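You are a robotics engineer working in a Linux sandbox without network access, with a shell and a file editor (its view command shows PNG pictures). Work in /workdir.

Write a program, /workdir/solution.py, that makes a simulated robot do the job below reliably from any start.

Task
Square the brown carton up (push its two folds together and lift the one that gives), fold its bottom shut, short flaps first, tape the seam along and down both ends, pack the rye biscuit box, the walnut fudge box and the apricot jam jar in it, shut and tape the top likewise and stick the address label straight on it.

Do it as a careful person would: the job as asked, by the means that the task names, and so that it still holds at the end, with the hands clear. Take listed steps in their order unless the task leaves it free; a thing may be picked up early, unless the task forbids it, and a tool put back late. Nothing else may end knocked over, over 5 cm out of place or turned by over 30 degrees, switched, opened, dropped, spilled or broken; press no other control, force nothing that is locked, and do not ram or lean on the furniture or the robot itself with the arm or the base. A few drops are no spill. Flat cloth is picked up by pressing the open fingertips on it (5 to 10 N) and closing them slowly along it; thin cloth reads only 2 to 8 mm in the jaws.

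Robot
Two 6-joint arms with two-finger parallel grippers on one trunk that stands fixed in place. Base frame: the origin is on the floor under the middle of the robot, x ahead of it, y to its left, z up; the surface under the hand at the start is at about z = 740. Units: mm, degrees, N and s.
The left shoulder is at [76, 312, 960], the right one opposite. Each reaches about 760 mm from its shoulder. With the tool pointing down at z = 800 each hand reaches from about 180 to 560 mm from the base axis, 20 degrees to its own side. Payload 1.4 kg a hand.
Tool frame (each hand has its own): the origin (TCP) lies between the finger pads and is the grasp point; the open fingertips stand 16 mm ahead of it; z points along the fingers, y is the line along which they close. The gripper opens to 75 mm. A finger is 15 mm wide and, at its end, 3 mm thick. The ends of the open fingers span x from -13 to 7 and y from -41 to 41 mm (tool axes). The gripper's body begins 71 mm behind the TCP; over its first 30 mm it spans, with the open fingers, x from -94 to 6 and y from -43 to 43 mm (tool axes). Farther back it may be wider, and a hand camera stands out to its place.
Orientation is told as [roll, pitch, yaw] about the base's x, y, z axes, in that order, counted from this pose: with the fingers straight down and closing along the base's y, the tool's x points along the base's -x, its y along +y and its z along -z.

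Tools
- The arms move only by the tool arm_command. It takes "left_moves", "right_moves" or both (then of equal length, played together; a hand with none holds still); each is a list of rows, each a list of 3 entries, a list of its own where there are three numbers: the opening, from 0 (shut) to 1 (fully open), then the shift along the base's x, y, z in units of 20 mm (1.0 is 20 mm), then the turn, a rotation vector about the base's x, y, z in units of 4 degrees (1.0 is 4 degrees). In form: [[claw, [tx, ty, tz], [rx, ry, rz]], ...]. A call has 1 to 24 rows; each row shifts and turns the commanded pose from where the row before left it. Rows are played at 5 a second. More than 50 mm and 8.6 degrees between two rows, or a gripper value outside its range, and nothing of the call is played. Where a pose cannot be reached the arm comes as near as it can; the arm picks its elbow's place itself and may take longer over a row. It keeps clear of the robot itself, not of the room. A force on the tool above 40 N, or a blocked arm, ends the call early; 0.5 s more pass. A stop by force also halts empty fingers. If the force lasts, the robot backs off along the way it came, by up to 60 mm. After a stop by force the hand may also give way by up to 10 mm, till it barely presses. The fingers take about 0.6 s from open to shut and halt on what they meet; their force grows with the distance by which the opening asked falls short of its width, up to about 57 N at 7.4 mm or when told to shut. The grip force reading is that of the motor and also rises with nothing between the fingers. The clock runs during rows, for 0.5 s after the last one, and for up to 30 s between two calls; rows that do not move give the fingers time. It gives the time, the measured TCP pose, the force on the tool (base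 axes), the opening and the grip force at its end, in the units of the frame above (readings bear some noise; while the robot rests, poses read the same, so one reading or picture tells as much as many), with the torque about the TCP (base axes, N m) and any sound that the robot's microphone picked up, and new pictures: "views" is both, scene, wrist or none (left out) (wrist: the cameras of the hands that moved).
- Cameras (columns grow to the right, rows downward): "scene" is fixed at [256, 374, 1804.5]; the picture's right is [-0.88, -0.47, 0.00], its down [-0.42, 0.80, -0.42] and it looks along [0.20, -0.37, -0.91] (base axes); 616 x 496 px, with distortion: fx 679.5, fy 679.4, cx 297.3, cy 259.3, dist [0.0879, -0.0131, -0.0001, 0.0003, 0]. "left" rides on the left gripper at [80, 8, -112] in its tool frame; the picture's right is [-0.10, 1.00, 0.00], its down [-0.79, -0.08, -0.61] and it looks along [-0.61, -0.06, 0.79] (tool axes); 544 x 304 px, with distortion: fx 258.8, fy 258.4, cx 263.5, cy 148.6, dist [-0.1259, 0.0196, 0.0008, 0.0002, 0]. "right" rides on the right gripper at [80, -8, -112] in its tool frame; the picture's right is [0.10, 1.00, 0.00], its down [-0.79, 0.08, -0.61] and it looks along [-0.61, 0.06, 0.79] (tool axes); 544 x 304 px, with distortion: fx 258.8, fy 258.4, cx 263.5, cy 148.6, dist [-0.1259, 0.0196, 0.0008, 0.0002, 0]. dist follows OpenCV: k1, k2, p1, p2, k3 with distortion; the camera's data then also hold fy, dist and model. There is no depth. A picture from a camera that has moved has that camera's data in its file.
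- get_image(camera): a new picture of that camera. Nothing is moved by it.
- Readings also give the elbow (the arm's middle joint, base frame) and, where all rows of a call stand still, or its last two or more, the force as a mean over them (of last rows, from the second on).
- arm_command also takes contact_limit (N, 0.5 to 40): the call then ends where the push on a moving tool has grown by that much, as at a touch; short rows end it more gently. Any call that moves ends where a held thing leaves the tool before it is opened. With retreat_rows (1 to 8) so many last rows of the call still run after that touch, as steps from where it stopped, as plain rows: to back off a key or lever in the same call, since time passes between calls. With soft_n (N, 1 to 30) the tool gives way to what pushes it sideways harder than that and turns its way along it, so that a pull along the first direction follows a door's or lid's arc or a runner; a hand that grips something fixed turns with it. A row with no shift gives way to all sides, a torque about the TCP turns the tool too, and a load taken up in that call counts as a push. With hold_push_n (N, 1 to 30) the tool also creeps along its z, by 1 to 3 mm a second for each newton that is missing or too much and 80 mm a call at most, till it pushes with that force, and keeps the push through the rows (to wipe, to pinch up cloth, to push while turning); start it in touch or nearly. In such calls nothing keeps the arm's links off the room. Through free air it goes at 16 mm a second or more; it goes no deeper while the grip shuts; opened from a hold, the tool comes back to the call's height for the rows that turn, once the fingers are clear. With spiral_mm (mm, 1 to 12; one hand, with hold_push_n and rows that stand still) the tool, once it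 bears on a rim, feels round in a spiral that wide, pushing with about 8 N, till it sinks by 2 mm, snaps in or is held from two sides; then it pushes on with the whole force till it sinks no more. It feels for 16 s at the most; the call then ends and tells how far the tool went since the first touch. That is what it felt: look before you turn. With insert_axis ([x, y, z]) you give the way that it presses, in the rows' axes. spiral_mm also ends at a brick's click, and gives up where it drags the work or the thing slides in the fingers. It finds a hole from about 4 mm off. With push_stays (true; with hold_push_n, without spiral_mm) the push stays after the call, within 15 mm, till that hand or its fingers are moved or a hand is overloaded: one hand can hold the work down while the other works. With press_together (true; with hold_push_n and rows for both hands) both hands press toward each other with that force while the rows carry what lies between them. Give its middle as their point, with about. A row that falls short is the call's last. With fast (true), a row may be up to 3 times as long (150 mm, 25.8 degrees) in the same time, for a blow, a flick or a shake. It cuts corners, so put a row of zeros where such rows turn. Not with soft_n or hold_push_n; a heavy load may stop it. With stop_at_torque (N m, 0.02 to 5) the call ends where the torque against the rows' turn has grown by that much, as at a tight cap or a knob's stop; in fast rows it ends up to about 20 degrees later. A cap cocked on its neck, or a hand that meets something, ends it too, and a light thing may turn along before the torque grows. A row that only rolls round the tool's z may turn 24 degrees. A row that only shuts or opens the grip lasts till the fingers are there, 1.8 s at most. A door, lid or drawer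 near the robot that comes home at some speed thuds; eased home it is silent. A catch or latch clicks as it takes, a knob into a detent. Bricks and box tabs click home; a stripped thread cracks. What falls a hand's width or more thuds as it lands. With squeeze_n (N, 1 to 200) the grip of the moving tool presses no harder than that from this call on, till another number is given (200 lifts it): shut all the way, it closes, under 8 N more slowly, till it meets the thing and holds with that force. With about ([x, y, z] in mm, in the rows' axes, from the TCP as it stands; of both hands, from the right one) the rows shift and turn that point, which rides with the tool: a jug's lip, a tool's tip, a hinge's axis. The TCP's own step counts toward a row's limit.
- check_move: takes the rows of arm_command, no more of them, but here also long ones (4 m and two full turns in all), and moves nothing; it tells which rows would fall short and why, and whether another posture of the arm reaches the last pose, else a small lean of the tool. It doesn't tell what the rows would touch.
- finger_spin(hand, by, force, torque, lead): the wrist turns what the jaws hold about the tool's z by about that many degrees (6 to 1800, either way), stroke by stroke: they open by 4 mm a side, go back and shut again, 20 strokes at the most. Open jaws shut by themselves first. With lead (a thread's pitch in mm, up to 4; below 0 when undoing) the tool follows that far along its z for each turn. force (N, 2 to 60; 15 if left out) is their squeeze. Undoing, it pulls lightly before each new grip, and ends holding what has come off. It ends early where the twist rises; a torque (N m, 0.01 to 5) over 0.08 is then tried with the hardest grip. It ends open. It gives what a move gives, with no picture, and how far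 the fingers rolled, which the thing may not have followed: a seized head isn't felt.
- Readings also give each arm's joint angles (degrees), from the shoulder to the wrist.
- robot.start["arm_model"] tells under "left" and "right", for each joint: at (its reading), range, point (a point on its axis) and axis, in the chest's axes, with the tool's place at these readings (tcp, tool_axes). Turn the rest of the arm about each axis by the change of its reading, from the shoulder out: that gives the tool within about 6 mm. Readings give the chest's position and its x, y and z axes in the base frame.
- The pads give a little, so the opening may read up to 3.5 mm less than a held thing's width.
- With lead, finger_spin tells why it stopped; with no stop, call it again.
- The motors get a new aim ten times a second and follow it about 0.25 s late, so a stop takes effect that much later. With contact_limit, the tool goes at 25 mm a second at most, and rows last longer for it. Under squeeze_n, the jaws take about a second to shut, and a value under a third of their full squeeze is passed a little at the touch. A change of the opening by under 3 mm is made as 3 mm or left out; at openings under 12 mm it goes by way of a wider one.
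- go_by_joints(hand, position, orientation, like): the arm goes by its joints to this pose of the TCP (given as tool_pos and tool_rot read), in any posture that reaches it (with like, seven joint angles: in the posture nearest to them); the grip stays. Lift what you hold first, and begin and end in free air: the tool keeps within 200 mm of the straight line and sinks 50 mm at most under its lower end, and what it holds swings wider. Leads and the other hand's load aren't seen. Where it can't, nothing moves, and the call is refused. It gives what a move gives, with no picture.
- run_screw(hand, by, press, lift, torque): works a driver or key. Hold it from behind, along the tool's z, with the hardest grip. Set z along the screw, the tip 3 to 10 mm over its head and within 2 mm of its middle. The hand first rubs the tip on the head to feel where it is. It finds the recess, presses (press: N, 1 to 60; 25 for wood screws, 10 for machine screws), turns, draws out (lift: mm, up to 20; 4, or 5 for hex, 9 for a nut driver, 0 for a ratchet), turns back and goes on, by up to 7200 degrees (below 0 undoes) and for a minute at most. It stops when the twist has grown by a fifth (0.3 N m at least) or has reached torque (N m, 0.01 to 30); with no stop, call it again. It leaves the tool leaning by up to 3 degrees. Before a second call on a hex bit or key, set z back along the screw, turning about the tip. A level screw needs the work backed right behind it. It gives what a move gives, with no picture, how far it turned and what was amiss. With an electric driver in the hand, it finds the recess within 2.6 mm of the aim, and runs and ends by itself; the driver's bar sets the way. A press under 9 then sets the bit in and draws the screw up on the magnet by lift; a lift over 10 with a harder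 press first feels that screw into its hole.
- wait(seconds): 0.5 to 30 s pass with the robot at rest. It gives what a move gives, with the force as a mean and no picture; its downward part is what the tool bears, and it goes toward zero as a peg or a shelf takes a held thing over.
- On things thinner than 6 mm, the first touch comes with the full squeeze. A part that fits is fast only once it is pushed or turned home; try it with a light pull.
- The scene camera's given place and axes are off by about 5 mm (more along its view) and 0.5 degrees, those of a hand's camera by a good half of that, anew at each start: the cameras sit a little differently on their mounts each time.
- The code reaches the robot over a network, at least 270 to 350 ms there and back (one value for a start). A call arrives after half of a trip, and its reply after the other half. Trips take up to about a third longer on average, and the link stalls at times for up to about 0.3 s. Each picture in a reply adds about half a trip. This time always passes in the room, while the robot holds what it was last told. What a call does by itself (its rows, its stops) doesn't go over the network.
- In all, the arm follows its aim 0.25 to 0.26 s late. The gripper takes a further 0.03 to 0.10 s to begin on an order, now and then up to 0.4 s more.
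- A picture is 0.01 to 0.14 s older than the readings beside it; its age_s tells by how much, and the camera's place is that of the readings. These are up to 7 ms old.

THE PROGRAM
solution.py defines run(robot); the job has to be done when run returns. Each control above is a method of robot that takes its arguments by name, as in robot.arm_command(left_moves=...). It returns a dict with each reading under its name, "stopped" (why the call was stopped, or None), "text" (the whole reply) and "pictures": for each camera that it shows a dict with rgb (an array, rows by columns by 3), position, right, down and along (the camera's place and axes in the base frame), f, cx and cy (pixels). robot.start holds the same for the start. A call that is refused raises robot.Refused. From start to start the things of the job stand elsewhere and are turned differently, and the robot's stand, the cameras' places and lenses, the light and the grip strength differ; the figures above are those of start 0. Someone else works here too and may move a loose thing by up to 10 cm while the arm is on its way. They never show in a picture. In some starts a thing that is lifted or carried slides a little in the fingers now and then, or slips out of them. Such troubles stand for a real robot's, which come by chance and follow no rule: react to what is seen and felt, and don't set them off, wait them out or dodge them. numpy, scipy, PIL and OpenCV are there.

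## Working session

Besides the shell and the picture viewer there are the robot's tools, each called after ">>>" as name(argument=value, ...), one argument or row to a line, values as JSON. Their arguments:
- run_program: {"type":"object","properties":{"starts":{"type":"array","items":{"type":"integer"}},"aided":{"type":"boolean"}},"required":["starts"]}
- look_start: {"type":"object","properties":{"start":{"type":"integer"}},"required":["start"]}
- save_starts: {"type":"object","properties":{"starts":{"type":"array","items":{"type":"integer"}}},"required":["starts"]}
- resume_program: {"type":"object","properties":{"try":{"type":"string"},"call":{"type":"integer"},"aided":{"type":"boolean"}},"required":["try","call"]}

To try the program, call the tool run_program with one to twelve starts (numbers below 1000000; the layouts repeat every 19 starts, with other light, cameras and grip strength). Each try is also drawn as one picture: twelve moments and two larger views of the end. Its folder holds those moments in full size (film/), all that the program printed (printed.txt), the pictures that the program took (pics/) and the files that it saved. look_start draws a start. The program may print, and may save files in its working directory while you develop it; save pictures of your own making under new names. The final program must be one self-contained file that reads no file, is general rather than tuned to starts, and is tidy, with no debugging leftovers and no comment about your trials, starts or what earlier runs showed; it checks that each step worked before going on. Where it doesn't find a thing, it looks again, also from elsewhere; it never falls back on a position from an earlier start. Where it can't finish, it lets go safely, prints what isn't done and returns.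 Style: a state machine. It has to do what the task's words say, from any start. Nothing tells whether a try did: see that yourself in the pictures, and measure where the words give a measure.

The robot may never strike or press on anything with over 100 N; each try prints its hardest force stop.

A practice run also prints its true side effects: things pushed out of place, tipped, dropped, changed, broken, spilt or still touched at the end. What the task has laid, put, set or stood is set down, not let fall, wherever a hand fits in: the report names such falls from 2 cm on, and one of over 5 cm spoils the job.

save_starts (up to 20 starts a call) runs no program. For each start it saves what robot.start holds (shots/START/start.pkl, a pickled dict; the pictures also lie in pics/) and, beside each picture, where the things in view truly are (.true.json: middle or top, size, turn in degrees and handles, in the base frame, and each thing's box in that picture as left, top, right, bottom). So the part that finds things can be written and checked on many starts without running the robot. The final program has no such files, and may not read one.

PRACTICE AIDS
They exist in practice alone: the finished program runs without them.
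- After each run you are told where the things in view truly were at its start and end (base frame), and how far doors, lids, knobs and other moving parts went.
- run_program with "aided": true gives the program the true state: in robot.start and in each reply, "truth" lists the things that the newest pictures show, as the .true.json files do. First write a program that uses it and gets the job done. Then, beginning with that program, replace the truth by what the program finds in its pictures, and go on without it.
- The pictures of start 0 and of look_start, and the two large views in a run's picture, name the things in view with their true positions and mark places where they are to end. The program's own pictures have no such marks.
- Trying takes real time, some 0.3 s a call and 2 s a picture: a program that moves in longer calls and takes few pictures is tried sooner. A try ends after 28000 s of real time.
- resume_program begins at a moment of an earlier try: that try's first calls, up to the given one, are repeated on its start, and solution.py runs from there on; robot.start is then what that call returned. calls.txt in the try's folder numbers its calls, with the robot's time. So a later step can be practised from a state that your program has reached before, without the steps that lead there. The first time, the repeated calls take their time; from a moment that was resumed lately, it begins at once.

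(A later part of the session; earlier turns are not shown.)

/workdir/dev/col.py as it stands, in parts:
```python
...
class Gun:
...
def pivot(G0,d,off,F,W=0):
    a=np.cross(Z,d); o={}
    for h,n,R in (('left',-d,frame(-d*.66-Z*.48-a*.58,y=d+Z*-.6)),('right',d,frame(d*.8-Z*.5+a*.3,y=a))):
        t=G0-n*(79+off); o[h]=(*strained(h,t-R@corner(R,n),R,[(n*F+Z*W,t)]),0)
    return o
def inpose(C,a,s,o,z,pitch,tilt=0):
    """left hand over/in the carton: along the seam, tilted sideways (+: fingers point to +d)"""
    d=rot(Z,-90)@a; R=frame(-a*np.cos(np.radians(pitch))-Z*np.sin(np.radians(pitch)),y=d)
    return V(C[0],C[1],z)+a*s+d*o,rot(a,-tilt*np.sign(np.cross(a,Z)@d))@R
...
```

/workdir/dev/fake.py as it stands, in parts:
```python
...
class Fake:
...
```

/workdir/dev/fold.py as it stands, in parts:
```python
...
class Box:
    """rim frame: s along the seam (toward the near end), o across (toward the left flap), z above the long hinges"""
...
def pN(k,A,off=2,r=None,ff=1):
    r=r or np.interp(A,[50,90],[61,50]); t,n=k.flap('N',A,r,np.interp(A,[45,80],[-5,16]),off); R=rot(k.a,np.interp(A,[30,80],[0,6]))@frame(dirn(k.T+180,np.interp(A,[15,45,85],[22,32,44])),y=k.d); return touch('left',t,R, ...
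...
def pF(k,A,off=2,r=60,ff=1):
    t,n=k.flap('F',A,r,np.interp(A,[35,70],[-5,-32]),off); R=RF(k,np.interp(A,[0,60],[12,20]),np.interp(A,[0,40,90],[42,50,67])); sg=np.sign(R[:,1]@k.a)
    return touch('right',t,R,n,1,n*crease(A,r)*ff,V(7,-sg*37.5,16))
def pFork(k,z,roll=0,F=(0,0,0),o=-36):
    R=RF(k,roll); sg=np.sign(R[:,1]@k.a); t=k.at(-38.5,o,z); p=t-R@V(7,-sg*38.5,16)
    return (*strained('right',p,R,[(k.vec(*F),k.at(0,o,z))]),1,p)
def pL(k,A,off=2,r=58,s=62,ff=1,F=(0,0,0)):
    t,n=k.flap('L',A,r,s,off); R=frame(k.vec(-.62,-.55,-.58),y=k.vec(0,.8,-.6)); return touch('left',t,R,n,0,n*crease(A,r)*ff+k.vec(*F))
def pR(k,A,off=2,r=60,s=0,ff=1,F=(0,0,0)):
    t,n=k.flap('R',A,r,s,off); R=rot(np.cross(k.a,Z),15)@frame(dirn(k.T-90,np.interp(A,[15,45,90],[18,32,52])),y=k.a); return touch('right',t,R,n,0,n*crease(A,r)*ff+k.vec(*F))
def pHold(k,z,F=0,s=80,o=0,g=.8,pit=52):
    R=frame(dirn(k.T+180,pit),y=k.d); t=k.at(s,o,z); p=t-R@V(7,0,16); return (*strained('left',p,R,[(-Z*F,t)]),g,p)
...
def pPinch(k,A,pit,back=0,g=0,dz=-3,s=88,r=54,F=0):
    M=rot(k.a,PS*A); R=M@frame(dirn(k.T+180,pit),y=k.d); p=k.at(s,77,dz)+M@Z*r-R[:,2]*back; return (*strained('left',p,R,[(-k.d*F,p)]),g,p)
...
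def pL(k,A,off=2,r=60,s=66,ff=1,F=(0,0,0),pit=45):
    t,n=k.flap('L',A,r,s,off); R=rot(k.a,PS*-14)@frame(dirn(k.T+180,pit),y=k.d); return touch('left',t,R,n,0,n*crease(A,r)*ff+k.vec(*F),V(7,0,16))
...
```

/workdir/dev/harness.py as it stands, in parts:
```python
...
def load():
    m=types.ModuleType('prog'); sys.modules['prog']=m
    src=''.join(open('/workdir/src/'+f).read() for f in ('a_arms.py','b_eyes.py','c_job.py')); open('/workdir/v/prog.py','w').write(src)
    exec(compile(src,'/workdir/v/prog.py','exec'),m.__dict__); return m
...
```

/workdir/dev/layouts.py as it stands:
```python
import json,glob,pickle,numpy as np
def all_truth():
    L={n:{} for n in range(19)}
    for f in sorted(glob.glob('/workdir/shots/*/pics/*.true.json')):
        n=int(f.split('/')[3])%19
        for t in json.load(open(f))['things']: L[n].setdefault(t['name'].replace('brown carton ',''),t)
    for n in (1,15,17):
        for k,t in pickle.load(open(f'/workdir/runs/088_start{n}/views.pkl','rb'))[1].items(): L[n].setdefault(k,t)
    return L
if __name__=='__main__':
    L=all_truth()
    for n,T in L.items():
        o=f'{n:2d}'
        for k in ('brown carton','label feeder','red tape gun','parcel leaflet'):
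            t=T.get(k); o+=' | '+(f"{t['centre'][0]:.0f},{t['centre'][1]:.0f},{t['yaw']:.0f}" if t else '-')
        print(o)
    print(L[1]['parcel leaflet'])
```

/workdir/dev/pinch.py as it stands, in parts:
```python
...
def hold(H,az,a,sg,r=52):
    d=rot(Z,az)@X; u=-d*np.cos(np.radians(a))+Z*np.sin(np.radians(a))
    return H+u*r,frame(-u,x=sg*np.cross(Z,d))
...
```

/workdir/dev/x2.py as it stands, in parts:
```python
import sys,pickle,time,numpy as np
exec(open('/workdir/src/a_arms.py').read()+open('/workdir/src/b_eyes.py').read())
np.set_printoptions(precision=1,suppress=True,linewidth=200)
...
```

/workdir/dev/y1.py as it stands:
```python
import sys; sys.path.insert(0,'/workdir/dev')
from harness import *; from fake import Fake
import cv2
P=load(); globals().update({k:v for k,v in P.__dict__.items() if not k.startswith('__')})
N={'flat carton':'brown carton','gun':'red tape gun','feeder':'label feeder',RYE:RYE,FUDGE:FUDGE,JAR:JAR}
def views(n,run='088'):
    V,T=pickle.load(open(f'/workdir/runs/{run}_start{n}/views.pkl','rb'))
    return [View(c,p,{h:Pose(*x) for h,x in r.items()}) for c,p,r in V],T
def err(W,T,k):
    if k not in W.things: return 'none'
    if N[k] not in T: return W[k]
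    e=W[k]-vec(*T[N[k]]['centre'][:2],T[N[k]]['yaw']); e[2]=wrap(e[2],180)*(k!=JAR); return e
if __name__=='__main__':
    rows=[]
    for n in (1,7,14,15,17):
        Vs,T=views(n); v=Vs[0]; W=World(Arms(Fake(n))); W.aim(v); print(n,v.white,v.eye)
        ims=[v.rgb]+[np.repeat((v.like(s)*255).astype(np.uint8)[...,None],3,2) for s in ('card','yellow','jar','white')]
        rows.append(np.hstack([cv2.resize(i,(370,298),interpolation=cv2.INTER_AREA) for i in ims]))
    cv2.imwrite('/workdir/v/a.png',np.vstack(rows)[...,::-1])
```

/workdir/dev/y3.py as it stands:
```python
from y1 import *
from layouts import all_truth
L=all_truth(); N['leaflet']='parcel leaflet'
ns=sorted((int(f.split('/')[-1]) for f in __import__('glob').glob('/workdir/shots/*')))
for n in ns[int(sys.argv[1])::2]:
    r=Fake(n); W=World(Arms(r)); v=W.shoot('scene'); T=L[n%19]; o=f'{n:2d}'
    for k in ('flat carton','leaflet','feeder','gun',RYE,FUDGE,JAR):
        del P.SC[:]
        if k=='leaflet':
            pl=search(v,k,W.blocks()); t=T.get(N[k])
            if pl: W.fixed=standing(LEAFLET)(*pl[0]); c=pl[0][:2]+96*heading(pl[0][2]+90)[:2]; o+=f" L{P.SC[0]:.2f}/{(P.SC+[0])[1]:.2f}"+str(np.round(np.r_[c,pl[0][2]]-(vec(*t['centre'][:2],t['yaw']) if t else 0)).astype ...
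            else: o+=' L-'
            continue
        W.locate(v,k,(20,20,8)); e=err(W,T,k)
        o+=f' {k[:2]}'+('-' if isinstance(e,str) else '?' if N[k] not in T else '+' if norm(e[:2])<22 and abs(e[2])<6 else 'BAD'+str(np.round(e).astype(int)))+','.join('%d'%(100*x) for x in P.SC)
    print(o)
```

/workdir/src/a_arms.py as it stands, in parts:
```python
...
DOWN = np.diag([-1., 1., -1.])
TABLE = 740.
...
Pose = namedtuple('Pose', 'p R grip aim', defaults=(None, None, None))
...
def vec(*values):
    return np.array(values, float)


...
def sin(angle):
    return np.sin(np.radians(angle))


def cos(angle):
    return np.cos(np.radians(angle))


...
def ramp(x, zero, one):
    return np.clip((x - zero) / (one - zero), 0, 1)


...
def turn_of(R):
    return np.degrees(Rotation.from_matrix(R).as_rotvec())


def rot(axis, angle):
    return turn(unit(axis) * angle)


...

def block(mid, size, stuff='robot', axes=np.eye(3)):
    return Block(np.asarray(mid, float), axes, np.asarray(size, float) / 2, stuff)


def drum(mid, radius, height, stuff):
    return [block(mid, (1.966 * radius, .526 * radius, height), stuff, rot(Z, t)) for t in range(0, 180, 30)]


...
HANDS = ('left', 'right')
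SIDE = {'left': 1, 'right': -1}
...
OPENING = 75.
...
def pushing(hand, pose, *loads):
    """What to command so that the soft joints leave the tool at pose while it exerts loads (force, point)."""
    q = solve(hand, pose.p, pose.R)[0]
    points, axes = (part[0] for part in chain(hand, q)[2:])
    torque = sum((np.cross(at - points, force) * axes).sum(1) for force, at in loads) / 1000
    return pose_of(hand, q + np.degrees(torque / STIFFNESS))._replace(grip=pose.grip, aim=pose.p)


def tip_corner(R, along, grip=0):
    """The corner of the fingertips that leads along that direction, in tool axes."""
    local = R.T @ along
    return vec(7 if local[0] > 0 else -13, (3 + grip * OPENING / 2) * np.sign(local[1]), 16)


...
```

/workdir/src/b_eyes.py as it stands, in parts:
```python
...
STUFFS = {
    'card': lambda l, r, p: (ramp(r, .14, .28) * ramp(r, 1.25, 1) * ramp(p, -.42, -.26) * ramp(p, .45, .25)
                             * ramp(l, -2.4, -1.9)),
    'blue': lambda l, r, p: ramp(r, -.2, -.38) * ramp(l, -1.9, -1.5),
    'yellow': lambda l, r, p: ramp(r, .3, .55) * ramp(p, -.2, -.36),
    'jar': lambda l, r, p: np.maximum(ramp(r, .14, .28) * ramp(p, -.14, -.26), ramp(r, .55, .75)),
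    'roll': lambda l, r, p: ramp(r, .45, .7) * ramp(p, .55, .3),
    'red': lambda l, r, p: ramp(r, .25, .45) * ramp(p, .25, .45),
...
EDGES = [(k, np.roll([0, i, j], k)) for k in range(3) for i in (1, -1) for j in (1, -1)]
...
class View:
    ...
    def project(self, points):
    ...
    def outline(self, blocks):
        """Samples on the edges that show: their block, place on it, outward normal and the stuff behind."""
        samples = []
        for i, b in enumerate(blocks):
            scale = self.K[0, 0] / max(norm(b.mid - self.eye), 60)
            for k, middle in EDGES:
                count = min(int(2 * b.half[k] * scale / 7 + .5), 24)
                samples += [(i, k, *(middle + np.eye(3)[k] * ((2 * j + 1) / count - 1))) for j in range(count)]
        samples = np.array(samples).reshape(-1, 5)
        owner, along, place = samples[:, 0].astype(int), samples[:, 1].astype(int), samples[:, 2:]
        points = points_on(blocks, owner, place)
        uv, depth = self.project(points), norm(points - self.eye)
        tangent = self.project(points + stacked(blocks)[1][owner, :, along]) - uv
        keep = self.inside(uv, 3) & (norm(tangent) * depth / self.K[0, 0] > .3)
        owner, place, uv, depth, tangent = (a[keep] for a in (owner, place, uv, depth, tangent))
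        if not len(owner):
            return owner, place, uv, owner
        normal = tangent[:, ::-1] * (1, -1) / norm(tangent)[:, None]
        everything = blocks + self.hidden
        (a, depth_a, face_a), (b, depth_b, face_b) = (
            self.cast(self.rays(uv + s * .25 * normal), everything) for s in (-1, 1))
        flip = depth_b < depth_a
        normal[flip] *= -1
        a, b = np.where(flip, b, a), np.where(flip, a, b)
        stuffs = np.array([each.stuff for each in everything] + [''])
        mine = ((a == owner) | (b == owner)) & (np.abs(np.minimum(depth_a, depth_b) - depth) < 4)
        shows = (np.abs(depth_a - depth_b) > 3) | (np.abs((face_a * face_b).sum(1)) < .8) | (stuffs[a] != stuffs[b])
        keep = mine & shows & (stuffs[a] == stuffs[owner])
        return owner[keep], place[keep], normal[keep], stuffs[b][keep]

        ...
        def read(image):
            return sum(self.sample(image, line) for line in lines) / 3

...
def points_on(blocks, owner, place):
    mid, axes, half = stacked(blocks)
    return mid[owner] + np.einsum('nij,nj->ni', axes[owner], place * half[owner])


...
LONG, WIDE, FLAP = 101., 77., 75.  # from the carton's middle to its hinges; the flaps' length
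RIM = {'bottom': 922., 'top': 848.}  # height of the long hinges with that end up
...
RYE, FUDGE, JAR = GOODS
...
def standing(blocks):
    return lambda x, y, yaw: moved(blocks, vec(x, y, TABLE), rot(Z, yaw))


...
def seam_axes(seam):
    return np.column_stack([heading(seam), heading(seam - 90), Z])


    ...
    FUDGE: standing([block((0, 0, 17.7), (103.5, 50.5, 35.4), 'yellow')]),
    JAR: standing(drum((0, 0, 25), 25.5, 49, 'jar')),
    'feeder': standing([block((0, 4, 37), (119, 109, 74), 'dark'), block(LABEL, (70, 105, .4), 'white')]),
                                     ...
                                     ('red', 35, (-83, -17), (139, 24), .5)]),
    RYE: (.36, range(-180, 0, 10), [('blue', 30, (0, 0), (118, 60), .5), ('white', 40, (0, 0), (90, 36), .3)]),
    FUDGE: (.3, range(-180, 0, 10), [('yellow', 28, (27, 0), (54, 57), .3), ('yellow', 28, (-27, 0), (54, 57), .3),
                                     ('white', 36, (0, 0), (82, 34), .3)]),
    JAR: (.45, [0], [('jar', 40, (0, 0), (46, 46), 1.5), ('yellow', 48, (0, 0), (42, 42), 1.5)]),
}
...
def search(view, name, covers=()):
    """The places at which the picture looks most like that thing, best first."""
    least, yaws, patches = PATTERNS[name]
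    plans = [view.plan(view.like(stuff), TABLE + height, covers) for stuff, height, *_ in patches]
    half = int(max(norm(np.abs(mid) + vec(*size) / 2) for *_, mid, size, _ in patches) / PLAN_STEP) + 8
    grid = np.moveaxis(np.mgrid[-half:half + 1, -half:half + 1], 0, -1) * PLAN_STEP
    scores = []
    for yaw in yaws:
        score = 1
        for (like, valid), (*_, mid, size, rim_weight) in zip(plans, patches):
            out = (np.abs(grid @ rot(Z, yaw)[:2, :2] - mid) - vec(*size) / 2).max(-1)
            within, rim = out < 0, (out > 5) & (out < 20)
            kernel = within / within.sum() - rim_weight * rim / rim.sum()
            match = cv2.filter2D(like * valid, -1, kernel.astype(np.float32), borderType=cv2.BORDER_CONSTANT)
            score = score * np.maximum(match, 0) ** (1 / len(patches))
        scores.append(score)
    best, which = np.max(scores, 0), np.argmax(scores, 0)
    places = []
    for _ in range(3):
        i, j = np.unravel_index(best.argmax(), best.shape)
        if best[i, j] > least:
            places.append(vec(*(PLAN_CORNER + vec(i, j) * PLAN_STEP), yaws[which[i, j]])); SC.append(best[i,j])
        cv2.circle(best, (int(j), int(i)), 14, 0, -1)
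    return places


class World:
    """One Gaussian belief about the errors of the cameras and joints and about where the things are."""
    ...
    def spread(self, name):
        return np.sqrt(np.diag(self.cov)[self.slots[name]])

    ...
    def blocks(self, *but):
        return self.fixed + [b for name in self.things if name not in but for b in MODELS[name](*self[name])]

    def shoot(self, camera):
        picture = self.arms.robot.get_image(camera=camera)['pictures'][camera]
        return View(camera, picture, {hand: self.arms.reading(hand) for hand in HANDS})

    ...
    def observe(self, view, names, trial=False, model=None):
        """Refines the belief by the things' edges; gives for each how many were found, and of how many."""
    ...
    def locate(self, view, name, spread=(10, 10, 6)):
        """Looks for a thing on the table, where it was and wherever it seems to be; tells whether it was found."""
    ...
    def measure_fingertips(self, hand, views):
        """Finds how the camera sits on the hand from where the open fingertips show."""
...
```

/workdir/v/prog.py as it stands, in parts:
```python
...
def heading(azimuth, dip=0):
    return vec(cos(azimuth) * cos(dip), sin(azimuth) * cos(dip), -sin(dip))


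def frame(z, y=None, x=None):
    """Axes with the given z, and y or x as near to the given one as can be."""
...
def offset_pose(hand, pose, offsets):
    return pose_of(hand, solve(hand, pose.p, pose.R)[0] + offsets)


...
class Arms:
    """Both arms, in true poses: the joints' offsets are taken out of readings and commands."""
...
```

```bash
cd /workdir/dev; cat >> y1.py <<'E'
def draw(W,v,names,at=None,w=60,size=300):
    W.aim(v); B=[b for k in names for b in MODELS[k](*W[k])]; v.hidden+=W.blocks(*names); own,pl,n,outer=v.outline(B)
    uv=v.project(points_on(B,own,pl)) if len(own) else np.zeros((0,2)); c=v.project(np.mean([b.mid for b in B],0) if at is None else at); k=size/2/w
    im=cv2.warpAffine(v.rgb,np.array([[k,0,size/2-k*c[0]],[0,k,size/2-k*c[1]]]),(size,size),flags=cv2.INTER_CUBIC)
    for p in uv: cv2.circle(im,tuple(int(x) for x in np.rint((p-c)*k+size/2)),1,(0,255,0),-1)
    return im
def save(ims,cols=4):
    ims=ims+[ims[0]*0]*(-len(ims)%cols); cv2.imwrite('/workdir/v/a.png',np.vstack([np.hstack(ims[i:i+cols]) for i in range(0,len(ims),cols)])[...,::-1])
E
cat > y4.py <<'E'
from y1 import *
from layouts import all_truth
L=all_truth(); ims=[]
for n,k in ((20,JAR),(12,JAR),(24,JAR),(28,JAR),(17,RYE),(9,RYE),(15,FUDGE),(8,JAR)):
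    W=World(Arms(Fake(n))); v=W.shoot('scene'); W.locate(v,'flat carton',(20,20,8)); W.aim(v); pl=search(v,k,W.blocks()); W.put(k,pl[0],(20,20,8)); print(n,k,err(W,L[n%19],k),W.observe(v,[k]),err(W,L[n%19],k)); ims.append(draw(W,v,[k],w=45))
save(ims)
E
timeout 200 python3 y4.py
```

```text
20 apricot jam jar [ 4. -1.  0.] {'apricot jam jar': (8, 27)} [12.1  8.8  0. ]
12 apricot jam jar [ 0. -4. -0.] {'apricot jam jar': (7, 32)} [ 2.2 -3.5 -0. ]
24 apricot jam jar [ 7. 15.  0.] {'apricot jam jar': (8, 31)} [ 8.9 15.1  0. ]
28 apricot jam jar [-4.  0.  0.] {'apricot jam jar': (5, 17)} [-6.1 -2.2  0. ]
17 rye biscuit box [ 41. -20.  85.] {'rye biscuit box': (7, 40)} [ 38.6 -15.5  87.5]
9 rye biscuit box [ 1.  5. -1.] {'rye biscuit box': (10, 36)} [0.  5.7 0. ]
15 walnut fudge box [ 30. -24.  87.] {'walnut fudge box': (3, 20)} [ 31.1 -26.4  88.4]
8 apricot jam jar [ 2.  1. -0.] {'apricot jam jar': (8, 23)} [ 8.3  6.1 -0. ]
```

View /workdir/v/a.png

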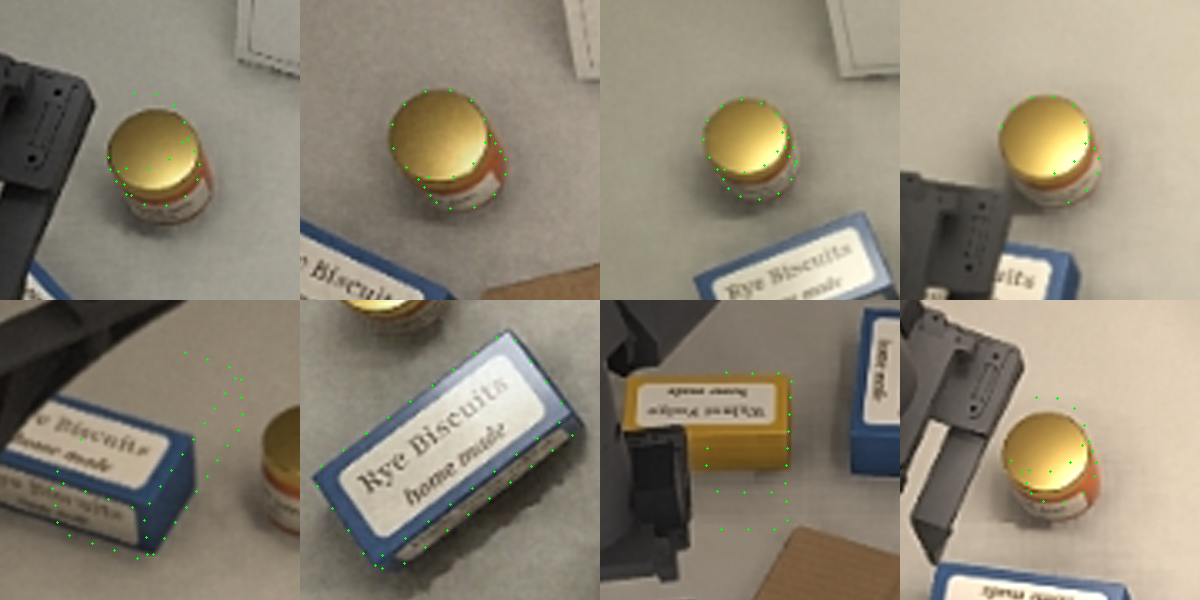

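```bash
cd /workdir; python3 - <<'E'
s=open('src/b_eyes.py').read()
s=s.replace("""    'jar': lambda l, r, p: np.maximum(ramp(r, .14, .28) * ramp(p, -.14, -.26), ramp(r, .55, .75)),
""","""    'gold': lambda l, r, p: ramp(r, .12, .3) * ramp(p, .1, -.05),
""")
s=s.replace("ramp(r, -.2, -.38) * ramp(l, -1.9, -1.5)","ramp(r, -.13, -.3) * ramp(l, -1.9, -1.5)")
s=s.replace("JAR: standing(drum((0, 0, 25), 25.5, 49, 'jar')),","JAR: standing(drum((0, 0, 44.5), 25.5, 10, 'gold') + drum((0, 0, 19), 24.5, 38, 'other')),")
s=s.replace("[('jar', 40, (0, 0), (46, 46), 1.5), ('yellow', 48, (0, 0), (42, 42), 1.5)]","[('gold', 48, (0, 0), (46, 46), 1.5), ('yellow', 48, (0, 0), (42, 42), 1.5)]")
s=s.replace("""            for k, middle in EDGES:
                count""","""            for k, middle in EDGES if b.stuff in STUFFS else ():
                count""")
open('src/b_eyes.py','w').write(s)
s=open('src/a_arms.py').read()
s=s.replace("stuff='robot'","stuff='other'")
open('src/a_arms.py','w').write(s)
E
cd dev; timeout 200 python3 y4.py;  (timeout 280 python3 y3.py 0 > /tmp/a &  timeout 280 python3 y3.py 1 > /tmp/b; wait); sort -n /tmp/a /tmp/b | sed 's/ L[^]]*\]//' | grep 'BAD\|-[0-9]'
```

```text
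20 apricot jam jar [ 0. -1.  0.] {'apricot jam jar': (13, 20)} [ 4.7 -2.   0. ]
12 apricot jam jar [ 0. -4. -0.] {'apricot jam jar': (8, 19)} [ 1.6 -2.6 -0. ]
24 apricot jam jar [ 7. 15.  0.] {'apricot jam jar': (14, 21)} [ 9.5 14.6  0. ]
28 apricot jam jar [-4. -4.  0.] {'apricot jam jar': (7, 13)} [-6.3 -3.8  0. ]
17 rye biscuit box [ 41. -20.  85.] {'rye biscuit box': (7, 40)} [ 38.6 -15.4  87.6]
9 rye biscuit box [ 1.  5. -1.] {'rye biscuit box': (15, 37)} [-0.1  5.8 -0.1]
15 walnut fudge box [ 30. -24.  87.] {'walnut fudge box': (3, 20)} [ 31.1 -26.4  88.4]
8 apricot jam jar [-2. -3. -0.] {'apricot jam jar': (11, 18)} [ 0.1 -2.8 -0. ]
 5 fl- L- fe+56 gu- ry-37 wa+43 ap-
 6 fl+61,54,50 fe- gu- ryBAD[ 20 -39  85]39 wa- ap+74
15 fl+94,60,59 fe+57 gu- ry+62,40 wa-32 ap+89,80
16 fl- fe- gu?68 ry-38 wa+31 ap-
17 fl+98,63,62 fe+41 gu- ry-41 wa+41 ap+91
19 fl+51 fe+48 gu+67 ry-37 wa- ap-
25 fl+51,50 fe+48 gu- ry-36 wa- ap+79
```

View /workdir/v/a.png

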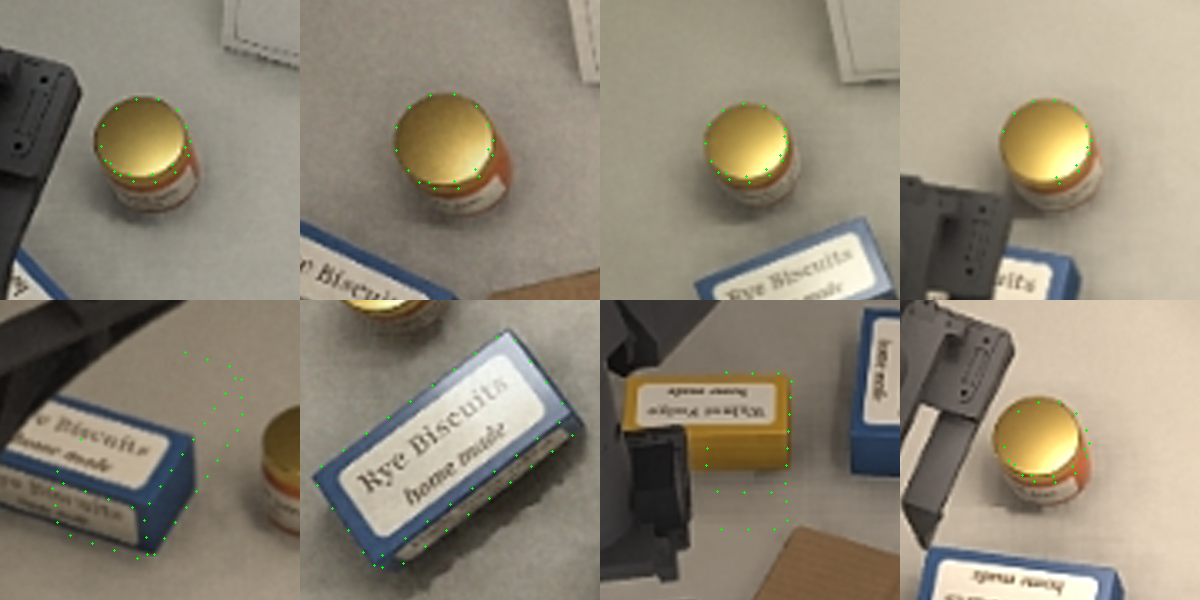

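```bash
cd /workdir; python3 - <<'E'
s=open('src/b_eyes.py').read()
s=s.replace("""    RYE: (.36, range(-180, 0, 10), [('blue', 30, (0, 0), (118, 60), .5), ('white', 40, (0, 0), (90, 36), .3)]),
""","""    RYE: (.36, range(-180, 0, 10), [('blue', 30, (30, 0), (58, 60), .3), ('blue', 30, (-30, 0), (58, 60), .3),
                                    ('white', 40, (0, 0), (90, 36), .3)]),
""")
open('src/b_eyes.py','w').write(s)
E
cd dev; cat > y5.py <<'E'
from y1 import *
for n in map(int,sys.argv[1:]):
    Vs,T=views(n); W=World(Arms(Fake(n))); t0=time.time()
    f=[W.locate(Vs[0],k,(20,20,8)) for k in N]
    for h in HANDS:
        V=[v for v in Vs if v.camera==h]; W.measure_fingertips(h,V)
        for v in V:
            r=W.observe(v,list(W.things)); print(h[0],*[f'{k[:2]}{a}/{b}' for k,(a,b) in r.items() if b],end=' | ')
            for k in N:
                if k not in W.things: W.locate(v,k,(20,20,8))
    print('\n',n,f,'%.1fs'%(time.time()-t0))
    for k in W.slots: print('  ',k,err(W,T,k) if k in N else W[k],W.spread(k))
E
(timeout 280 python3 y5.py 1 7 > /tmp/a &  timeout 280 python3 y5.py 15 17 > /tmp/b; wait); cat /tmp/a /tmp/b
```

```text
l fl18/70 ry26/52 wa28/34 ap7/8 | l fl59/116 ry27/35 wa18/23 ap31/36 | l fl48/92 ry24/39 wa38/54 | l fl51/74 ry50/50 wa14/18 ap2/2 | l fl52/152 ry11/24 | l fl31/75 ry19/21 wa24/25 ap1/12 | r fl5/14 gu5/31 fe114/115 | r fl26/90 gu3/24 fe127/163 | r fl31/57 gu38/58 fe134/158 | r fl35/50 gu67/98 fe138/158 | r fl31/128 gu6/10 fe116/121 | r fl8/26 fe145/149 | 
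 1 [True, True, True, True, True, True] 3.3s
   scene [ 0.4 -3.8 -6.6  0.3  0.2  0. ] [4.  4.  1.6 0.2 0.2 0.2]
   left [ 0.6  0.4 -0.6 -1.4  1.4  1.9] [0.3 0.2 0.3 0.3 0.2 0.4]
   left camera [-1.6  1.3 11.  -0.2  0.2  0. ] [0.7 0.6 1.  0.2 0.2 0.2]
   right [-0.1  0.4 -0.4 -0.7 -0.4  0.8] [0.2 0.2 0.3 0.3 0.1 0.4]
   right camera [ 0.8  1.7  0.  -0.2  0.1  0. ] [0.8 0.7 1.1 0.2 0.2 0.3]
   flat carton [ 6.   0.9 -0.3] [0.9 1.4 0.2]
   gun [1.8 2.2 1.2] [1.4 1.5 0.4]
   feeder [ 3.8  0.4 -0.5] [0.9 1.4 0.3]
   rye biscuit box [ 5.9  0.3 -0.3] [1.3 1.5 0.5]
   walnut fudge box [ 6.6  0.5 -0.9] [1.4 1.6 0.7]
   apricot jam jar [ 5.3 -0.1  0. ] [1.5 1.7 5.3]
l fl15/60 wa34/47 ap22/32 | l fl39/119 wa21/44 ap17/24 ry23/50 | l fl24/87 wa50/62 ap6/17 ry22/37 | l fl45/63 wa39/44 ry38/72 | l fl71/152 wa31/36 ry28/28 | l fl93/167 wa46/63 ry40/40 | r fl25/68 gu21/55 fe116/117 | r fl56/140 gu10/29 fe98/133 | r fl19/22 gu47/58 fe88/103 | r fl51/70 gu74/103 fe86/109 | r fl48/119 gu11/11 fe35/37 | r fl37/99 fe120/126 | 
 7 [True, True, True, False, True, True] 3.6s
   scene [ 1.9  4.4  4.4 -0.8  0.1 -1.1] [3.9 4.  2.  0.2 0.2 0.2]
   left [-0.2  0.4  0.   1.6 -1.2 -4.9] [0.2 0.2 0.3 0.3 0.1 0.4]
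   left camera [-1.4  2.   4.2 -0.2  0.1  0.2] [0.7 0.6 0.9 0.2 0.2 0.2]
   right [ 1.5  0.1 -0.3  0.8  1.8  0.7] [0.2 0.2 0.3 0.3 0.1 0.4]
   right camera [-0.2 -0.7  0.4 -0.3  0.1  0.1] [0.7 0.6 0.9 0.2 0.2 0.2]
   flat carton [-6.5  2.2  0.5] [0.9 1.3 0.2]
   gun [-4.5  4.3  2. ] [1.4 1.5 0.3]
   feeder [-4.5  3.6  0.4] [1.  1.5 0.3]
   rye biscuit box [-8.8  1.3  0.5] [1.  1.4 0.5]
   walnut fudge box [-8.   0.8  0.2] [1.  1.3 0.5]
   apricot jam jar [-9.5  2.5  0. ] [1.3 1.6 5.2]
l fl23/80 ry27/61 wa33/38 ap30/36 | l fl53/136 ry33/60 wa20/24 | l fl36/71 ry28/32 wa43/54 ap6/11 | l fl54/89 ry53/54 wa31/42 ap2/2 | l fl92/196 ry9/35 wa12/12 | l fl23/73 ry13/23 wa22/27 | r fl17/80 fe77/114 | r fl16/67 fe85/111 | r fl46/110 fe138/161 gu15/33 | r fl20/27 fe122/140 gu56/99 | r fl34/93 fe119/139 gu7/16 | r fl67/150 fe114/138 gu13/24 | 
 15 [True, False, True, True, True, True] 6.1s
   scene [ 3.7 -3.5 -3.7  0.3 -0.4 -1.5] [4.1 4.  3.5 0.2 0.2 0.2]
   left [-0.8  0.6 -0.4  1.5 -0.3 -1.7] [0.3 0.2 0.3 0.3 0.2 0.4]
   left camera [ 1.9 -2.6  5.6  0.2 -0.  -0.1] [0.7 0.6 1.1 0.2 0.2 0.2]
   right [ 1.5  0.2 -0.7 -1.1  1.5  2.6] [0.2 0.2 0.3 0.3 0.2 0.4]
   right camera [ 1.7 -1.7  5.7 -0.2 -0.1 -0. ] [0.7 0.6 1.1 0.2 0.2 0.2]
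   flat carton [-0.2  6.4  1.4] [1.1 1.9 0.2]
   feeder [5.4 8.9 1.8] [1.  2.  0.3]
   rye biscuit box [-6.5  5.5  1.1] [1.5 1.9 0.5]
   walnut fudge box [-5.4  2.5  1.1] [1.5 1.9 0.5]
   apricot jam jar [-8.   6.4 -0. ] [1.9 2.1 5.7]
   gun [7.6 9.6 3.3] [1.5 2.1 0.5]
l fl18/67 ry15/21 wa33/45 ap13/30 | l fl81/170 ry14/14 wa21/21 ap17/21 | l fl69/129 ry4/27 wa24/54 | l fl48/74 ry32/60 wa17/23 ap7/8 | l fl63/166 wa0/1 | l fl30/72 wa11/42 ap3/11 | r fl13/33 fe82/95 | r fl26/93 fe94/114 gu15/68 | r fl43/103 fe102/122 gu0/23 | r fl33/55 fe132/141 gu70/107 | r fl42/142 fe127/154 gu2/11 | r fl14/40 fe135/155 gu34/59 | 
 17 [True, False, True, True, True, True] 5.5s
   scene [-3.3 -0.9  8.7 -0.3 -0.4 -0.4] [3.7 3.5 1.9 0.2 0.2 0.2]
   left [-0.5  0.3  0.1  2.3  0.6  4.4] [0.3 0.2 0.3 0.3 0.1 0.4]
   left camera [-1.4 -0.2 -1.3  0.   0.   0.1] [0.7 0.6 1.  0.2 0.2 0.2]
   right [ 0.6  0.3 -0.3  1.7  1.1  3. ] [0.2 0.2 0.3 0.3 0.1 0.3]
   right camera [ 1.4 -4.2 -0.5 -0.  -0.1 -0.1] [0.7 0.6 1.  0.2 0.2 0.2]
   flat carton [-10.2   1.9   0.6] [1.  1.4 0.2]
   feeder [-8.7  2.6  0.6] [0.8 1.5 0.3]
   rye biscuit box [-12.3   0.9   0.3] [1.6 1.6 0.9]
   walnut fudge box [-12.1   0.5   0.5] [1.4 1.5 0.7]
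   apricot jam jar [-13.9   1.1  -0. ] [1.6 1.8 6.3]
   gun [-7.7  2.5  1.4] [1.3 1.6 0.3]
```

```bash
cd /workdir/dev; cat > y6.py <<'E'
from y1 import *
def cal(n,fix,passes=1):
    Vs,T=views(n); W=World(Arms(Fake(n)))
    if fix:
        for k in N:
            if N[k] in T: W.put(k,vec(*T[N[k]]['centre'][:2],T[N[k]]['yaw']),(.3,.3,.3))
        W.observe(Vs[0],list(W.things))
    else: f=[W.locate(Vs[0],k,(20,20,8)) for k in N]
    for h in HANDS:
        V=[v for v in Vs if v.camera==h]; W.measure_fingertips(h,V)
        for v in V:
            r=W.observe(v,list(W.things))
            for k in N:
                if k not in W.things and not fix: W.locate(v,k,(20,20,8))
    return W,T
def compare(A,B,T):
    o=''
    for h,k,ps in (('left','flat carton',Pose(vec(400,80,880),frame(heading(-30,45),y=Y))),('left',RYE,Pose(vec(420,330,770),DOWN)),('right','flat carton',Pose(vec(420,-80,880),frame(heading(60,45),y=-X))),('right','feeder',Pose(vec(380,-400,770),DOWN))):
        a,b=offset_pose(h,ps,A[h]),offset_pose(h,ps,B[h]); e=a.p-b.p; e[:2]-=err(A,T,k)[:2]; o+=f' {h[0]}{k[:2]}{e}'
    return o
if __name__=='__main__':
  for n in map(int,sys.argv[1:]):
    A,T=cal(n,0); B,T=cal(n,1); print(n,compare(A,B,T))
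    for k in list(A.slots)[:5]: print('   ',k,A[k],B[k])
E
(timeout 280 python3 y6.py 1 7 > /tmp/a &  timeout 280 python3 y6.py 15 17 > /tmp/b; wait); cat /tmp/a /tmp/b
```

```text
1  lfl[-2.5 -0.7  2.9] lry[-2.3  1.9  0.8] rfl[-3.6  0.2  1.4] rfe[-1.  -1.3  0. ]
    scene [ 0.4 -3.8 -6.6  0.3  0.2  0. ] [ 0.5 -2.7 -9.   0.1  0.1 -0.1]
    left [ 0.6  0.4 -0.6 -1.4  1.4  1.9] [ 0.8  0.4 -0.4 -0.9  1.3  2.3]
    left camera [-1.6  1.3 11.  -0.2  0.2  0. ] [-2.1  0.6  9.9 -0.7  0.4  0.2]
    right [-0.1  0.4 -0.4 -0.7 -0.4  0.8] [-0.1  0.2 -0.  -0.6 -0.5  0.6]
    right camera [ 0.8  1.7  0.  -0.2  0.1  0. ] [ 1.4  2.1 -0.  -0.3  0.  -0.3]
7  lfl[ 1.4 -0.9 -4.5] lry[ 3.2 -3.2 -1.6] rfl[ 1.8 -0.5 -2.1] rfe[ 2.1  0.1 -0.3]
    scene [ 1.9  4.4  4.4 -0.8  0.1 -1.1] [ 0.4  2.5  5.6 -0.5  0.2 -0.7]
    left [-0.2  0.4  0.   1.6 -1.2 -4.9] [-0.3  0.4 -0.7  1.4 -1.  -5.3]
    left camera [-1.4  2.   4.2 -0.2  0.1  0.2] [-1.6  2.7  4.9  0.2  0.2  0.2]
    right [ 1.5  0.1 -0.3  0.8  1.8  0.7] [ 1.   0.3 -0.7  0.6  1.9  0.6]
    right camera [-0.2 -0.7  0.4 -0.3  0.1  0.1] [-0.3 -0.4  0.8 -0.   0.1  0.2]
15  lfl[-0.4 -0.9 -3.1] lry[ 2.1 -2.1 -1.1] rfl[2.3 0.9 4.1] rfe[ 1.7 -6.4  0.8]
    scene [ 3.7 -3.5 -3.7  0.3 -0.4 -1.5] [ 0.5 -0.  -8.5  0.2 -0.2 -0.2]
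    left [-0.8  0.6 -0.4  1.5 -0.3 -1.7] [-0.1  0.6 -0.9  1.3 -0.1 -2.3]
    left camera [ 1.9 -2.6  5.6  0.2 -0.  -0.1] [ 1.8 -2.2  6.6  0.5 -0.  -0.1]
    right [ 1.5  0.2 -0.7 -1.1  1.5  2.6] [ 0.7 -0.   0.  -0.8  1.5  3.4]
    right camera [ 1.7 -1.7  5.7 -0.2 -0.1 -0. ] [ 2.2 -1.7  3.9 -0.4 -0.2 -0.2]
17  lfl[ 6.7  7.2 -6.4] lry[ 3.4  3.8 -1.3] rfl[ 3.  -0.9 -3.8] rfe[ 3.9  2.3 -0.6]
    scene [-3.3 -0.9  8.7 -0.3 -0.4 -0.4] [-0.3 -1.5 10.2 -0.1 -0.  -0.1]
    left [-0.5  0.3  0.1  2.3  0.6  4.4] [ 0.3  0.5 -0.9  1.8  0.5  5. ]
    left camera [-1.4 -0.2 -1.3  0.   0.   0.1] [-1.3  0.8 -0.6  0.5 -0.   0.1]
    right [ 0.6  0.3 -0.3  1.7  1.1  3. ] [-0.   0.6 -1.2  1.5  1.1  2.8]
    right camera [ 1.4 -4.2 -0.5 -0.  -0.1 -0.1] [ 1.1 -4.2  0.9  0.2 -0.   0. ]
```

```bash
cd /workdir; cat > src/c_poses.py <<'E'


# ---------------------------------------------------------------- how the hands meet the carton

def touching(hand, point, R, force, grip=0, tip=None):
    """The pose that puts a point of the fingertips on that point and pushes there."""
    pose = Pose(point - R @ (tip_corner(R, force, grip) if tip is None else tip), R, grip)
    return pushing(hand, pose, (force, point))


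class Sleeve:
    """The carton while it lies: u runs from its left fold to the right one, v away from the robot."""

    def __init__(self, x, y, yaw, along=-15, tilts=(33, 0, 0), right_tilts=(24, 0, 0)):
        self.u, self.v = heading(yaw), heading(yaw + 90)
        self.origin = vec(x, y, TABLE) + self.v * along
        self.R = {hand: rot(self.u, pitch) @ rot(self.v, -SIDE[hand] * lean) @ rot(Z, yaw + 90 + twist) @ DOWN
                  for hand, (lean, pitch, twist) in zip(HANDS, (tilts, right_tilts))}

    def at(self, u, z):
        return self.origin + self.u * u + Z * z

    def left(self, u, z, force=0):
        R = self.R['left']
        low = vec(-13 if R[2, 0] > .05 else 7 if R[2, 0] < -.05 else -3, 0, 16)
        return touching('left', self.at(u, z), R, (self.u - .15 * Z) * force, 0, low)

    def right(self, u, z, force=0):
        R = self.R['right']
        low = vec(-13 if R[2, 0] > .05 else 7 if R[2, 0] < -.05 else -3, 22 * np.sign(R[:, 1] @ self.u), 16)
        return touching('right', self.at(u, z), R, -self.u * force, 44 / OPENING, low)

    def squeezed(self, angle, force):
        """Both folds pushed together while the right one rises."""
        return {'left': self.left(-102 + .15 * force, 2, force),
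                'right': self.right(102 + 150 * cos(angle) - .15 * force,
                                    3 + 150 * sin(angle) - .2 * max(angle - 20, 0), force)}

    def astride(self, angle, shift, press=0):
        """The right hand's fingers on both sides of the raised fold."""
        return self.right(shift + 103 + (150 - 12 / sin(angle)) * cos(angle), 150 * sin(angle) - 7 - press)


def flap_pinch(hinge, azimuth, angle, grip=0, reach=52):
    """The right hand on a flap that leans toward it, at that angle over the level."""
    along = heading(azimuth, angle)
    return Pose(hinge - along * reach, frame(along, x=heading(azimuth - 90)), grip)


def crease(angle, reach):
    """The force that holds a flap at that angle."""
    return np.interp(angle, (0, 12, 100), (0, 340, 420)) / reach


class Rim:
    """The upright carton's upper end: s runs along the seam to the near end, o to the left, z up from the hinges."""

    def __init__(self, end, x, y, seam, skew=0):
        self.end, self.seam, self.skew = end, seam, skew
        self.middle, self.axes = vec(x, y, RIM[end]), seam_axes(seam)
        self.a, self.d = self.axes[:, 0], self.axes[:, 1]

    def at(self, s, o, z):
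        return self.middle + self.axes @ vec(s, o, z)

    def way(self, s, o, z):
        return self.axes @ vec(s, o, z)

    def flap(self, name, angle, reach, along, gap):
        """A point on the outer face of a flap, and the direction that folds it."""
        across = self.way(sin(self.skew), cos(self.skew), 0)
        sign = 1 if name in ('near', 'left') else -1
        if name in ('near', 'far'):
            hinge, out = self.at(sign * LONG, 0, -4) + across * along, sign * np.cross(Z, across)
        else:
            hinge, out = self.at(along, 0, 0) + sign * WIDE * across, sign * self.d
        normal = out * cos(angle) + Z * sin(angle)
        return hinge + (Z * cos(angle) - out * sin(angle)) * reach + normal * gap, -normal

    def from_near(self, dip, roll=0):
        return rot(self.a, roll) @ frame(heading(self.seam + 180, dip), y=self.d)

    def from_right(self, dip, roll=0):
        return rot(self.d, roll) @ frame(heading(self.seam - 90, dip), y=self.a)

    def spreading(self, out, z, force=0):
        """Both hands inside, bearing outward on the long flaps."""
        left, right, half = self.from_near(58, 18), self.from_right(52), WIDE * cos(self.skew) + out
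        return {'left': touching('left', self.at(15, half, z), left, self.d * force, 0, vec(-3, 11, -12)),
                'right': touching('right', self.at(15, -half, z), right, -self.d * force, 0, vec(7, 0, -12))}

    def on_near(self, angle, gap=0, reach=None, effort=1):
        reach = reach or np.interp(angle, (50, 90), (61, 50))
        point, way = self.flap('near', angle, reach, np.interp(angle, (45, 80), (-5, 16)), gap)
        R = self.from_near(np.interp(angle, (15, 45, 85), (22, 32, 44)), np.interp(angle, (30, 80), (0, 6)))
        return touching('left', point, R, way * (crease(angle, reach) * effort + .01))

    def on_far(self, angle, gap=0):
        point, way = self.flap('far', angle, 60, np.interp(angle, (35, 70), (-5, -32)), gap)
        R = self.from_right(np.interp(angle, (0, 40, 90), (42, 50, 67)), np.interp(angle, (0, 60), (12, 20)))
        return touching('right', point, R, way * crease(angle, 60), 1, vec(7, -37.5, 16))

    def fork(self, z, roll=0, force=(0, 0, 0)):
        """The right hand's open fingers, one on each short flap."""
        R = self.from_right(70, roll)
        return pushing('right', Pose(self.at(-38.5, -36, z) - R @ vec(7, -38.5, 16), R, 1),
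                       (self.way(*force), self.at(0, -36, z)))

    def pinch_left(self, angle, grip=0, back=0, lower=3):
        """The left hand's fingers round the near edge of the left flap."""
        bend = rot(self.a, -angle)
        R = bend @ self.from_near(30 if self.end == 'top' else 22)
        hinge = self.at(88 + WIDE * sin(self.skew), WIDE * cos(self.skew), -lower)
        return Pose(hinge + bend @ Z * 54 - R[:, 2] * back, R, grip)

    def on_left(self, angle, gap=0, effort=0, force=(0, 0, 0)):
        point, way = self.flap('left', angle, 60, 66, gap)
        push = way * crease(angle, 60) * effort + self.way(*force)
        return touching('left', point, self.from_near(45, 14), push, 0, vec(7, 0, 16))

    def on_right(self, angle, gap=0, effort=0, force=(0, 0, 0)):
        point, way = self.flap('right', angle, 60, np.interp(angle, (20, 45, 70, 90), (48, 35, 12, 0)), gap)
        R = self.from_right(np.interp(angle, (15, 45, 90), (18, 32, 52)), 15)
        push = way * crease(angle, 60) * effort + self.way(*force)
        return touching('right', point, R, push, 0, tip_corner(R, way))

    def holding(self, z, force=0, o=0, grip=.8):
        """The left hand's open fingers, one on each long flap."""
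        return touching('left', self.at(80, o, z), self.from_near(52), -Z * force, grip, vec(7, 0, 16))

    def holding_aside(self, z, force=0):
        """The left hand on the taped part of the left flap, leaning out of the gun's way."""
        R = frame(self.way(*HS), x=self.a)
        return touching('left', self.at(20, 55, z), R, -Z * (force + .01))

    def taping(self, s, z, lean, along=0, up=0, o=0):
        """The gun's roller at that place, its handle leaning toward the near end."""
        roller, x = self.at(s, o, z), -self.a * sin(lean) - Z * cos(lean)
        R = frame(self.d, x=x)
        return pushing('right', Pose(roller - R @ HELD_ROLLER, R, 0),
                       (self.way(along, 0, up), roller), (Z * 4.5, roller + R @ vec(-120, -45, 0)))

    def between(self, s, z, gap=0, force=0, weight=0):
        """A fingertip of each hand on the long walls, so that the carton can swing between them."""
        axes = {'left': frame(self.way(-.58, -.66, -.48), y=self.way(0, 1, -.6)),
                'right': frame(self.way(.3, .8, -.5), y=self.a)}
        return {hand: touching(hand, self.at(s, SIDE[hand] * (WIDE + 2 + gap), z - self.middle[2]), R,
                               -SIDE[hand] * self.d * force + Z * weight, 0, tip_corner(R, -SIDE[hand] * self.d))
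                for hand, R in axes.items()}

    def inside(self, s, o, z, dip, tilt=0):
        """The left hand over or in the carton, leaning so that its fingers point to the left."""
        return Pose(self.at(s, o, z - self.middle[2]), self.from_near(dip, tilt))

HS=(-.36,-.7,-1)
HELD_ROLLER = vec(175, 33.5, -5)  # in the tool's axes
HELD_GUN = ([(x, 0, -5, 17) for x in range(-108, 20, 20)] + [(175, 33.5, z, 14) for z in (-21, -5, 11)]
            + [(71.5 + 36 * cos(t), -25 + 36 * sin(t), z, 21) for t in range(0, 360, 45) for z in (-15, 5)]
            + [(145, 12, z, 16) for z in (-19, 9)])
E
sed -i "s/('a_arms.py','b_eyes.py','c_job.py')/('a_arms.py','b_eyes.py','c_poses.py','d_job.py')/" dev/harness.py; mv src/c_job.py src/d_job.py
sed -i 's/^SC=\[\]$//; s/; SC.append(best\[i,j\])//' src/b_eyes.py
cat > dev/y7.py <<'E'
from y1 import *
import fold as O, col as OC
k=Rim('top',430,10,150); o=O.Box((430,10,848),150)
def cmp(tag,a,b): print(tag,a.p-b[0],turn_of(a.R@b[1].T))
cmp('near',k.on_near(50),O.pN(o,50,0)); cmp('far',k.on_far(50),O.pF(o,50,0)); cmp('fork',k.fork(-6,10,(0,0,-6)),O.pFork(o,-6,10,(0,0,-6)))
cmp('pinch',k.pinch_left(40),O.pPinch(o,40,30)); cmp('L',k.on_left(50,0,1),O.pL(o,50,0)); cmp('R',k.on_right(45,0,1),O.pR(o,45,0,s=35)); cmp('hold',k.holding(2,18),O.pHold(o,2,18))
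for h in HANDS: cmp('spread',k.spreading(20,72,3.5)[h],O.spread(o,1,20,72,3.5)[h]); cmp('pivot',k.between(45,860,0,18,.45)[h],OC.pivot(o.at(45,0,12),o.d,0,18,.45)[h])
class B: S={}
cmp('gun',k.taping(50,14,30,2,-8),OC.Gun(B,o.C,o.a).pose(50,14,30,2,-8)); cmp('in',k.inside(-16,27,820,80,12),OC.inpose(o.C,o.a,-16,27,820,80,12))
from pinch import hold
cmp('flap',flap_pinch(vec(300,-100,900),20,45),hold(vec(300,-100,900),20,45,-1))
s=Sleeve(359,25,-90); print(turn_of(s.R['left']@DOWN.T),turn_of(s.R['right']@DOWN.T),s.squeezed(2,0)['right'].p,s.astride(90,0).p)
E
cd dev; timeout 100 python3 y7.py
```

```text
near [-0.  0. -0.] [0. 0. 0.]
far [-0. -0.  0.] [-0. -0. -0.]
fork [ 0.  0. -0.] [-0.  0.  0.]
pinch [0. 0. 0.] [ 0.  0. -0.]
L [-0.  0. -0.] [0. 0. 0.]
R [-0. -0.  0.] [-0.  0. -0.]
hold [ 0. -0.  0.] [-0. -0. -0.]
spread [ 0. -0.  0.] [-0.  0.  0.]
pivot [0. 0. 0.] [ 0. -0.  0.]
spread [-0. -0. -0.] [-0.  0. -0.]
pivot [0. 0. 0.] [ 0.  0. -0.]
gun [0. 0. 0.] [-0. -0. -0.]
in [ 0. -0.  0.] [-20.8  12.   -0. ]
flap [ 0. -0.  0.] [-0. -0.  0.]
[-33.   0.   0.] [24.  0.  0.] [ 341.  -213.3  771.8] [341.  -64.4 906.6]
```

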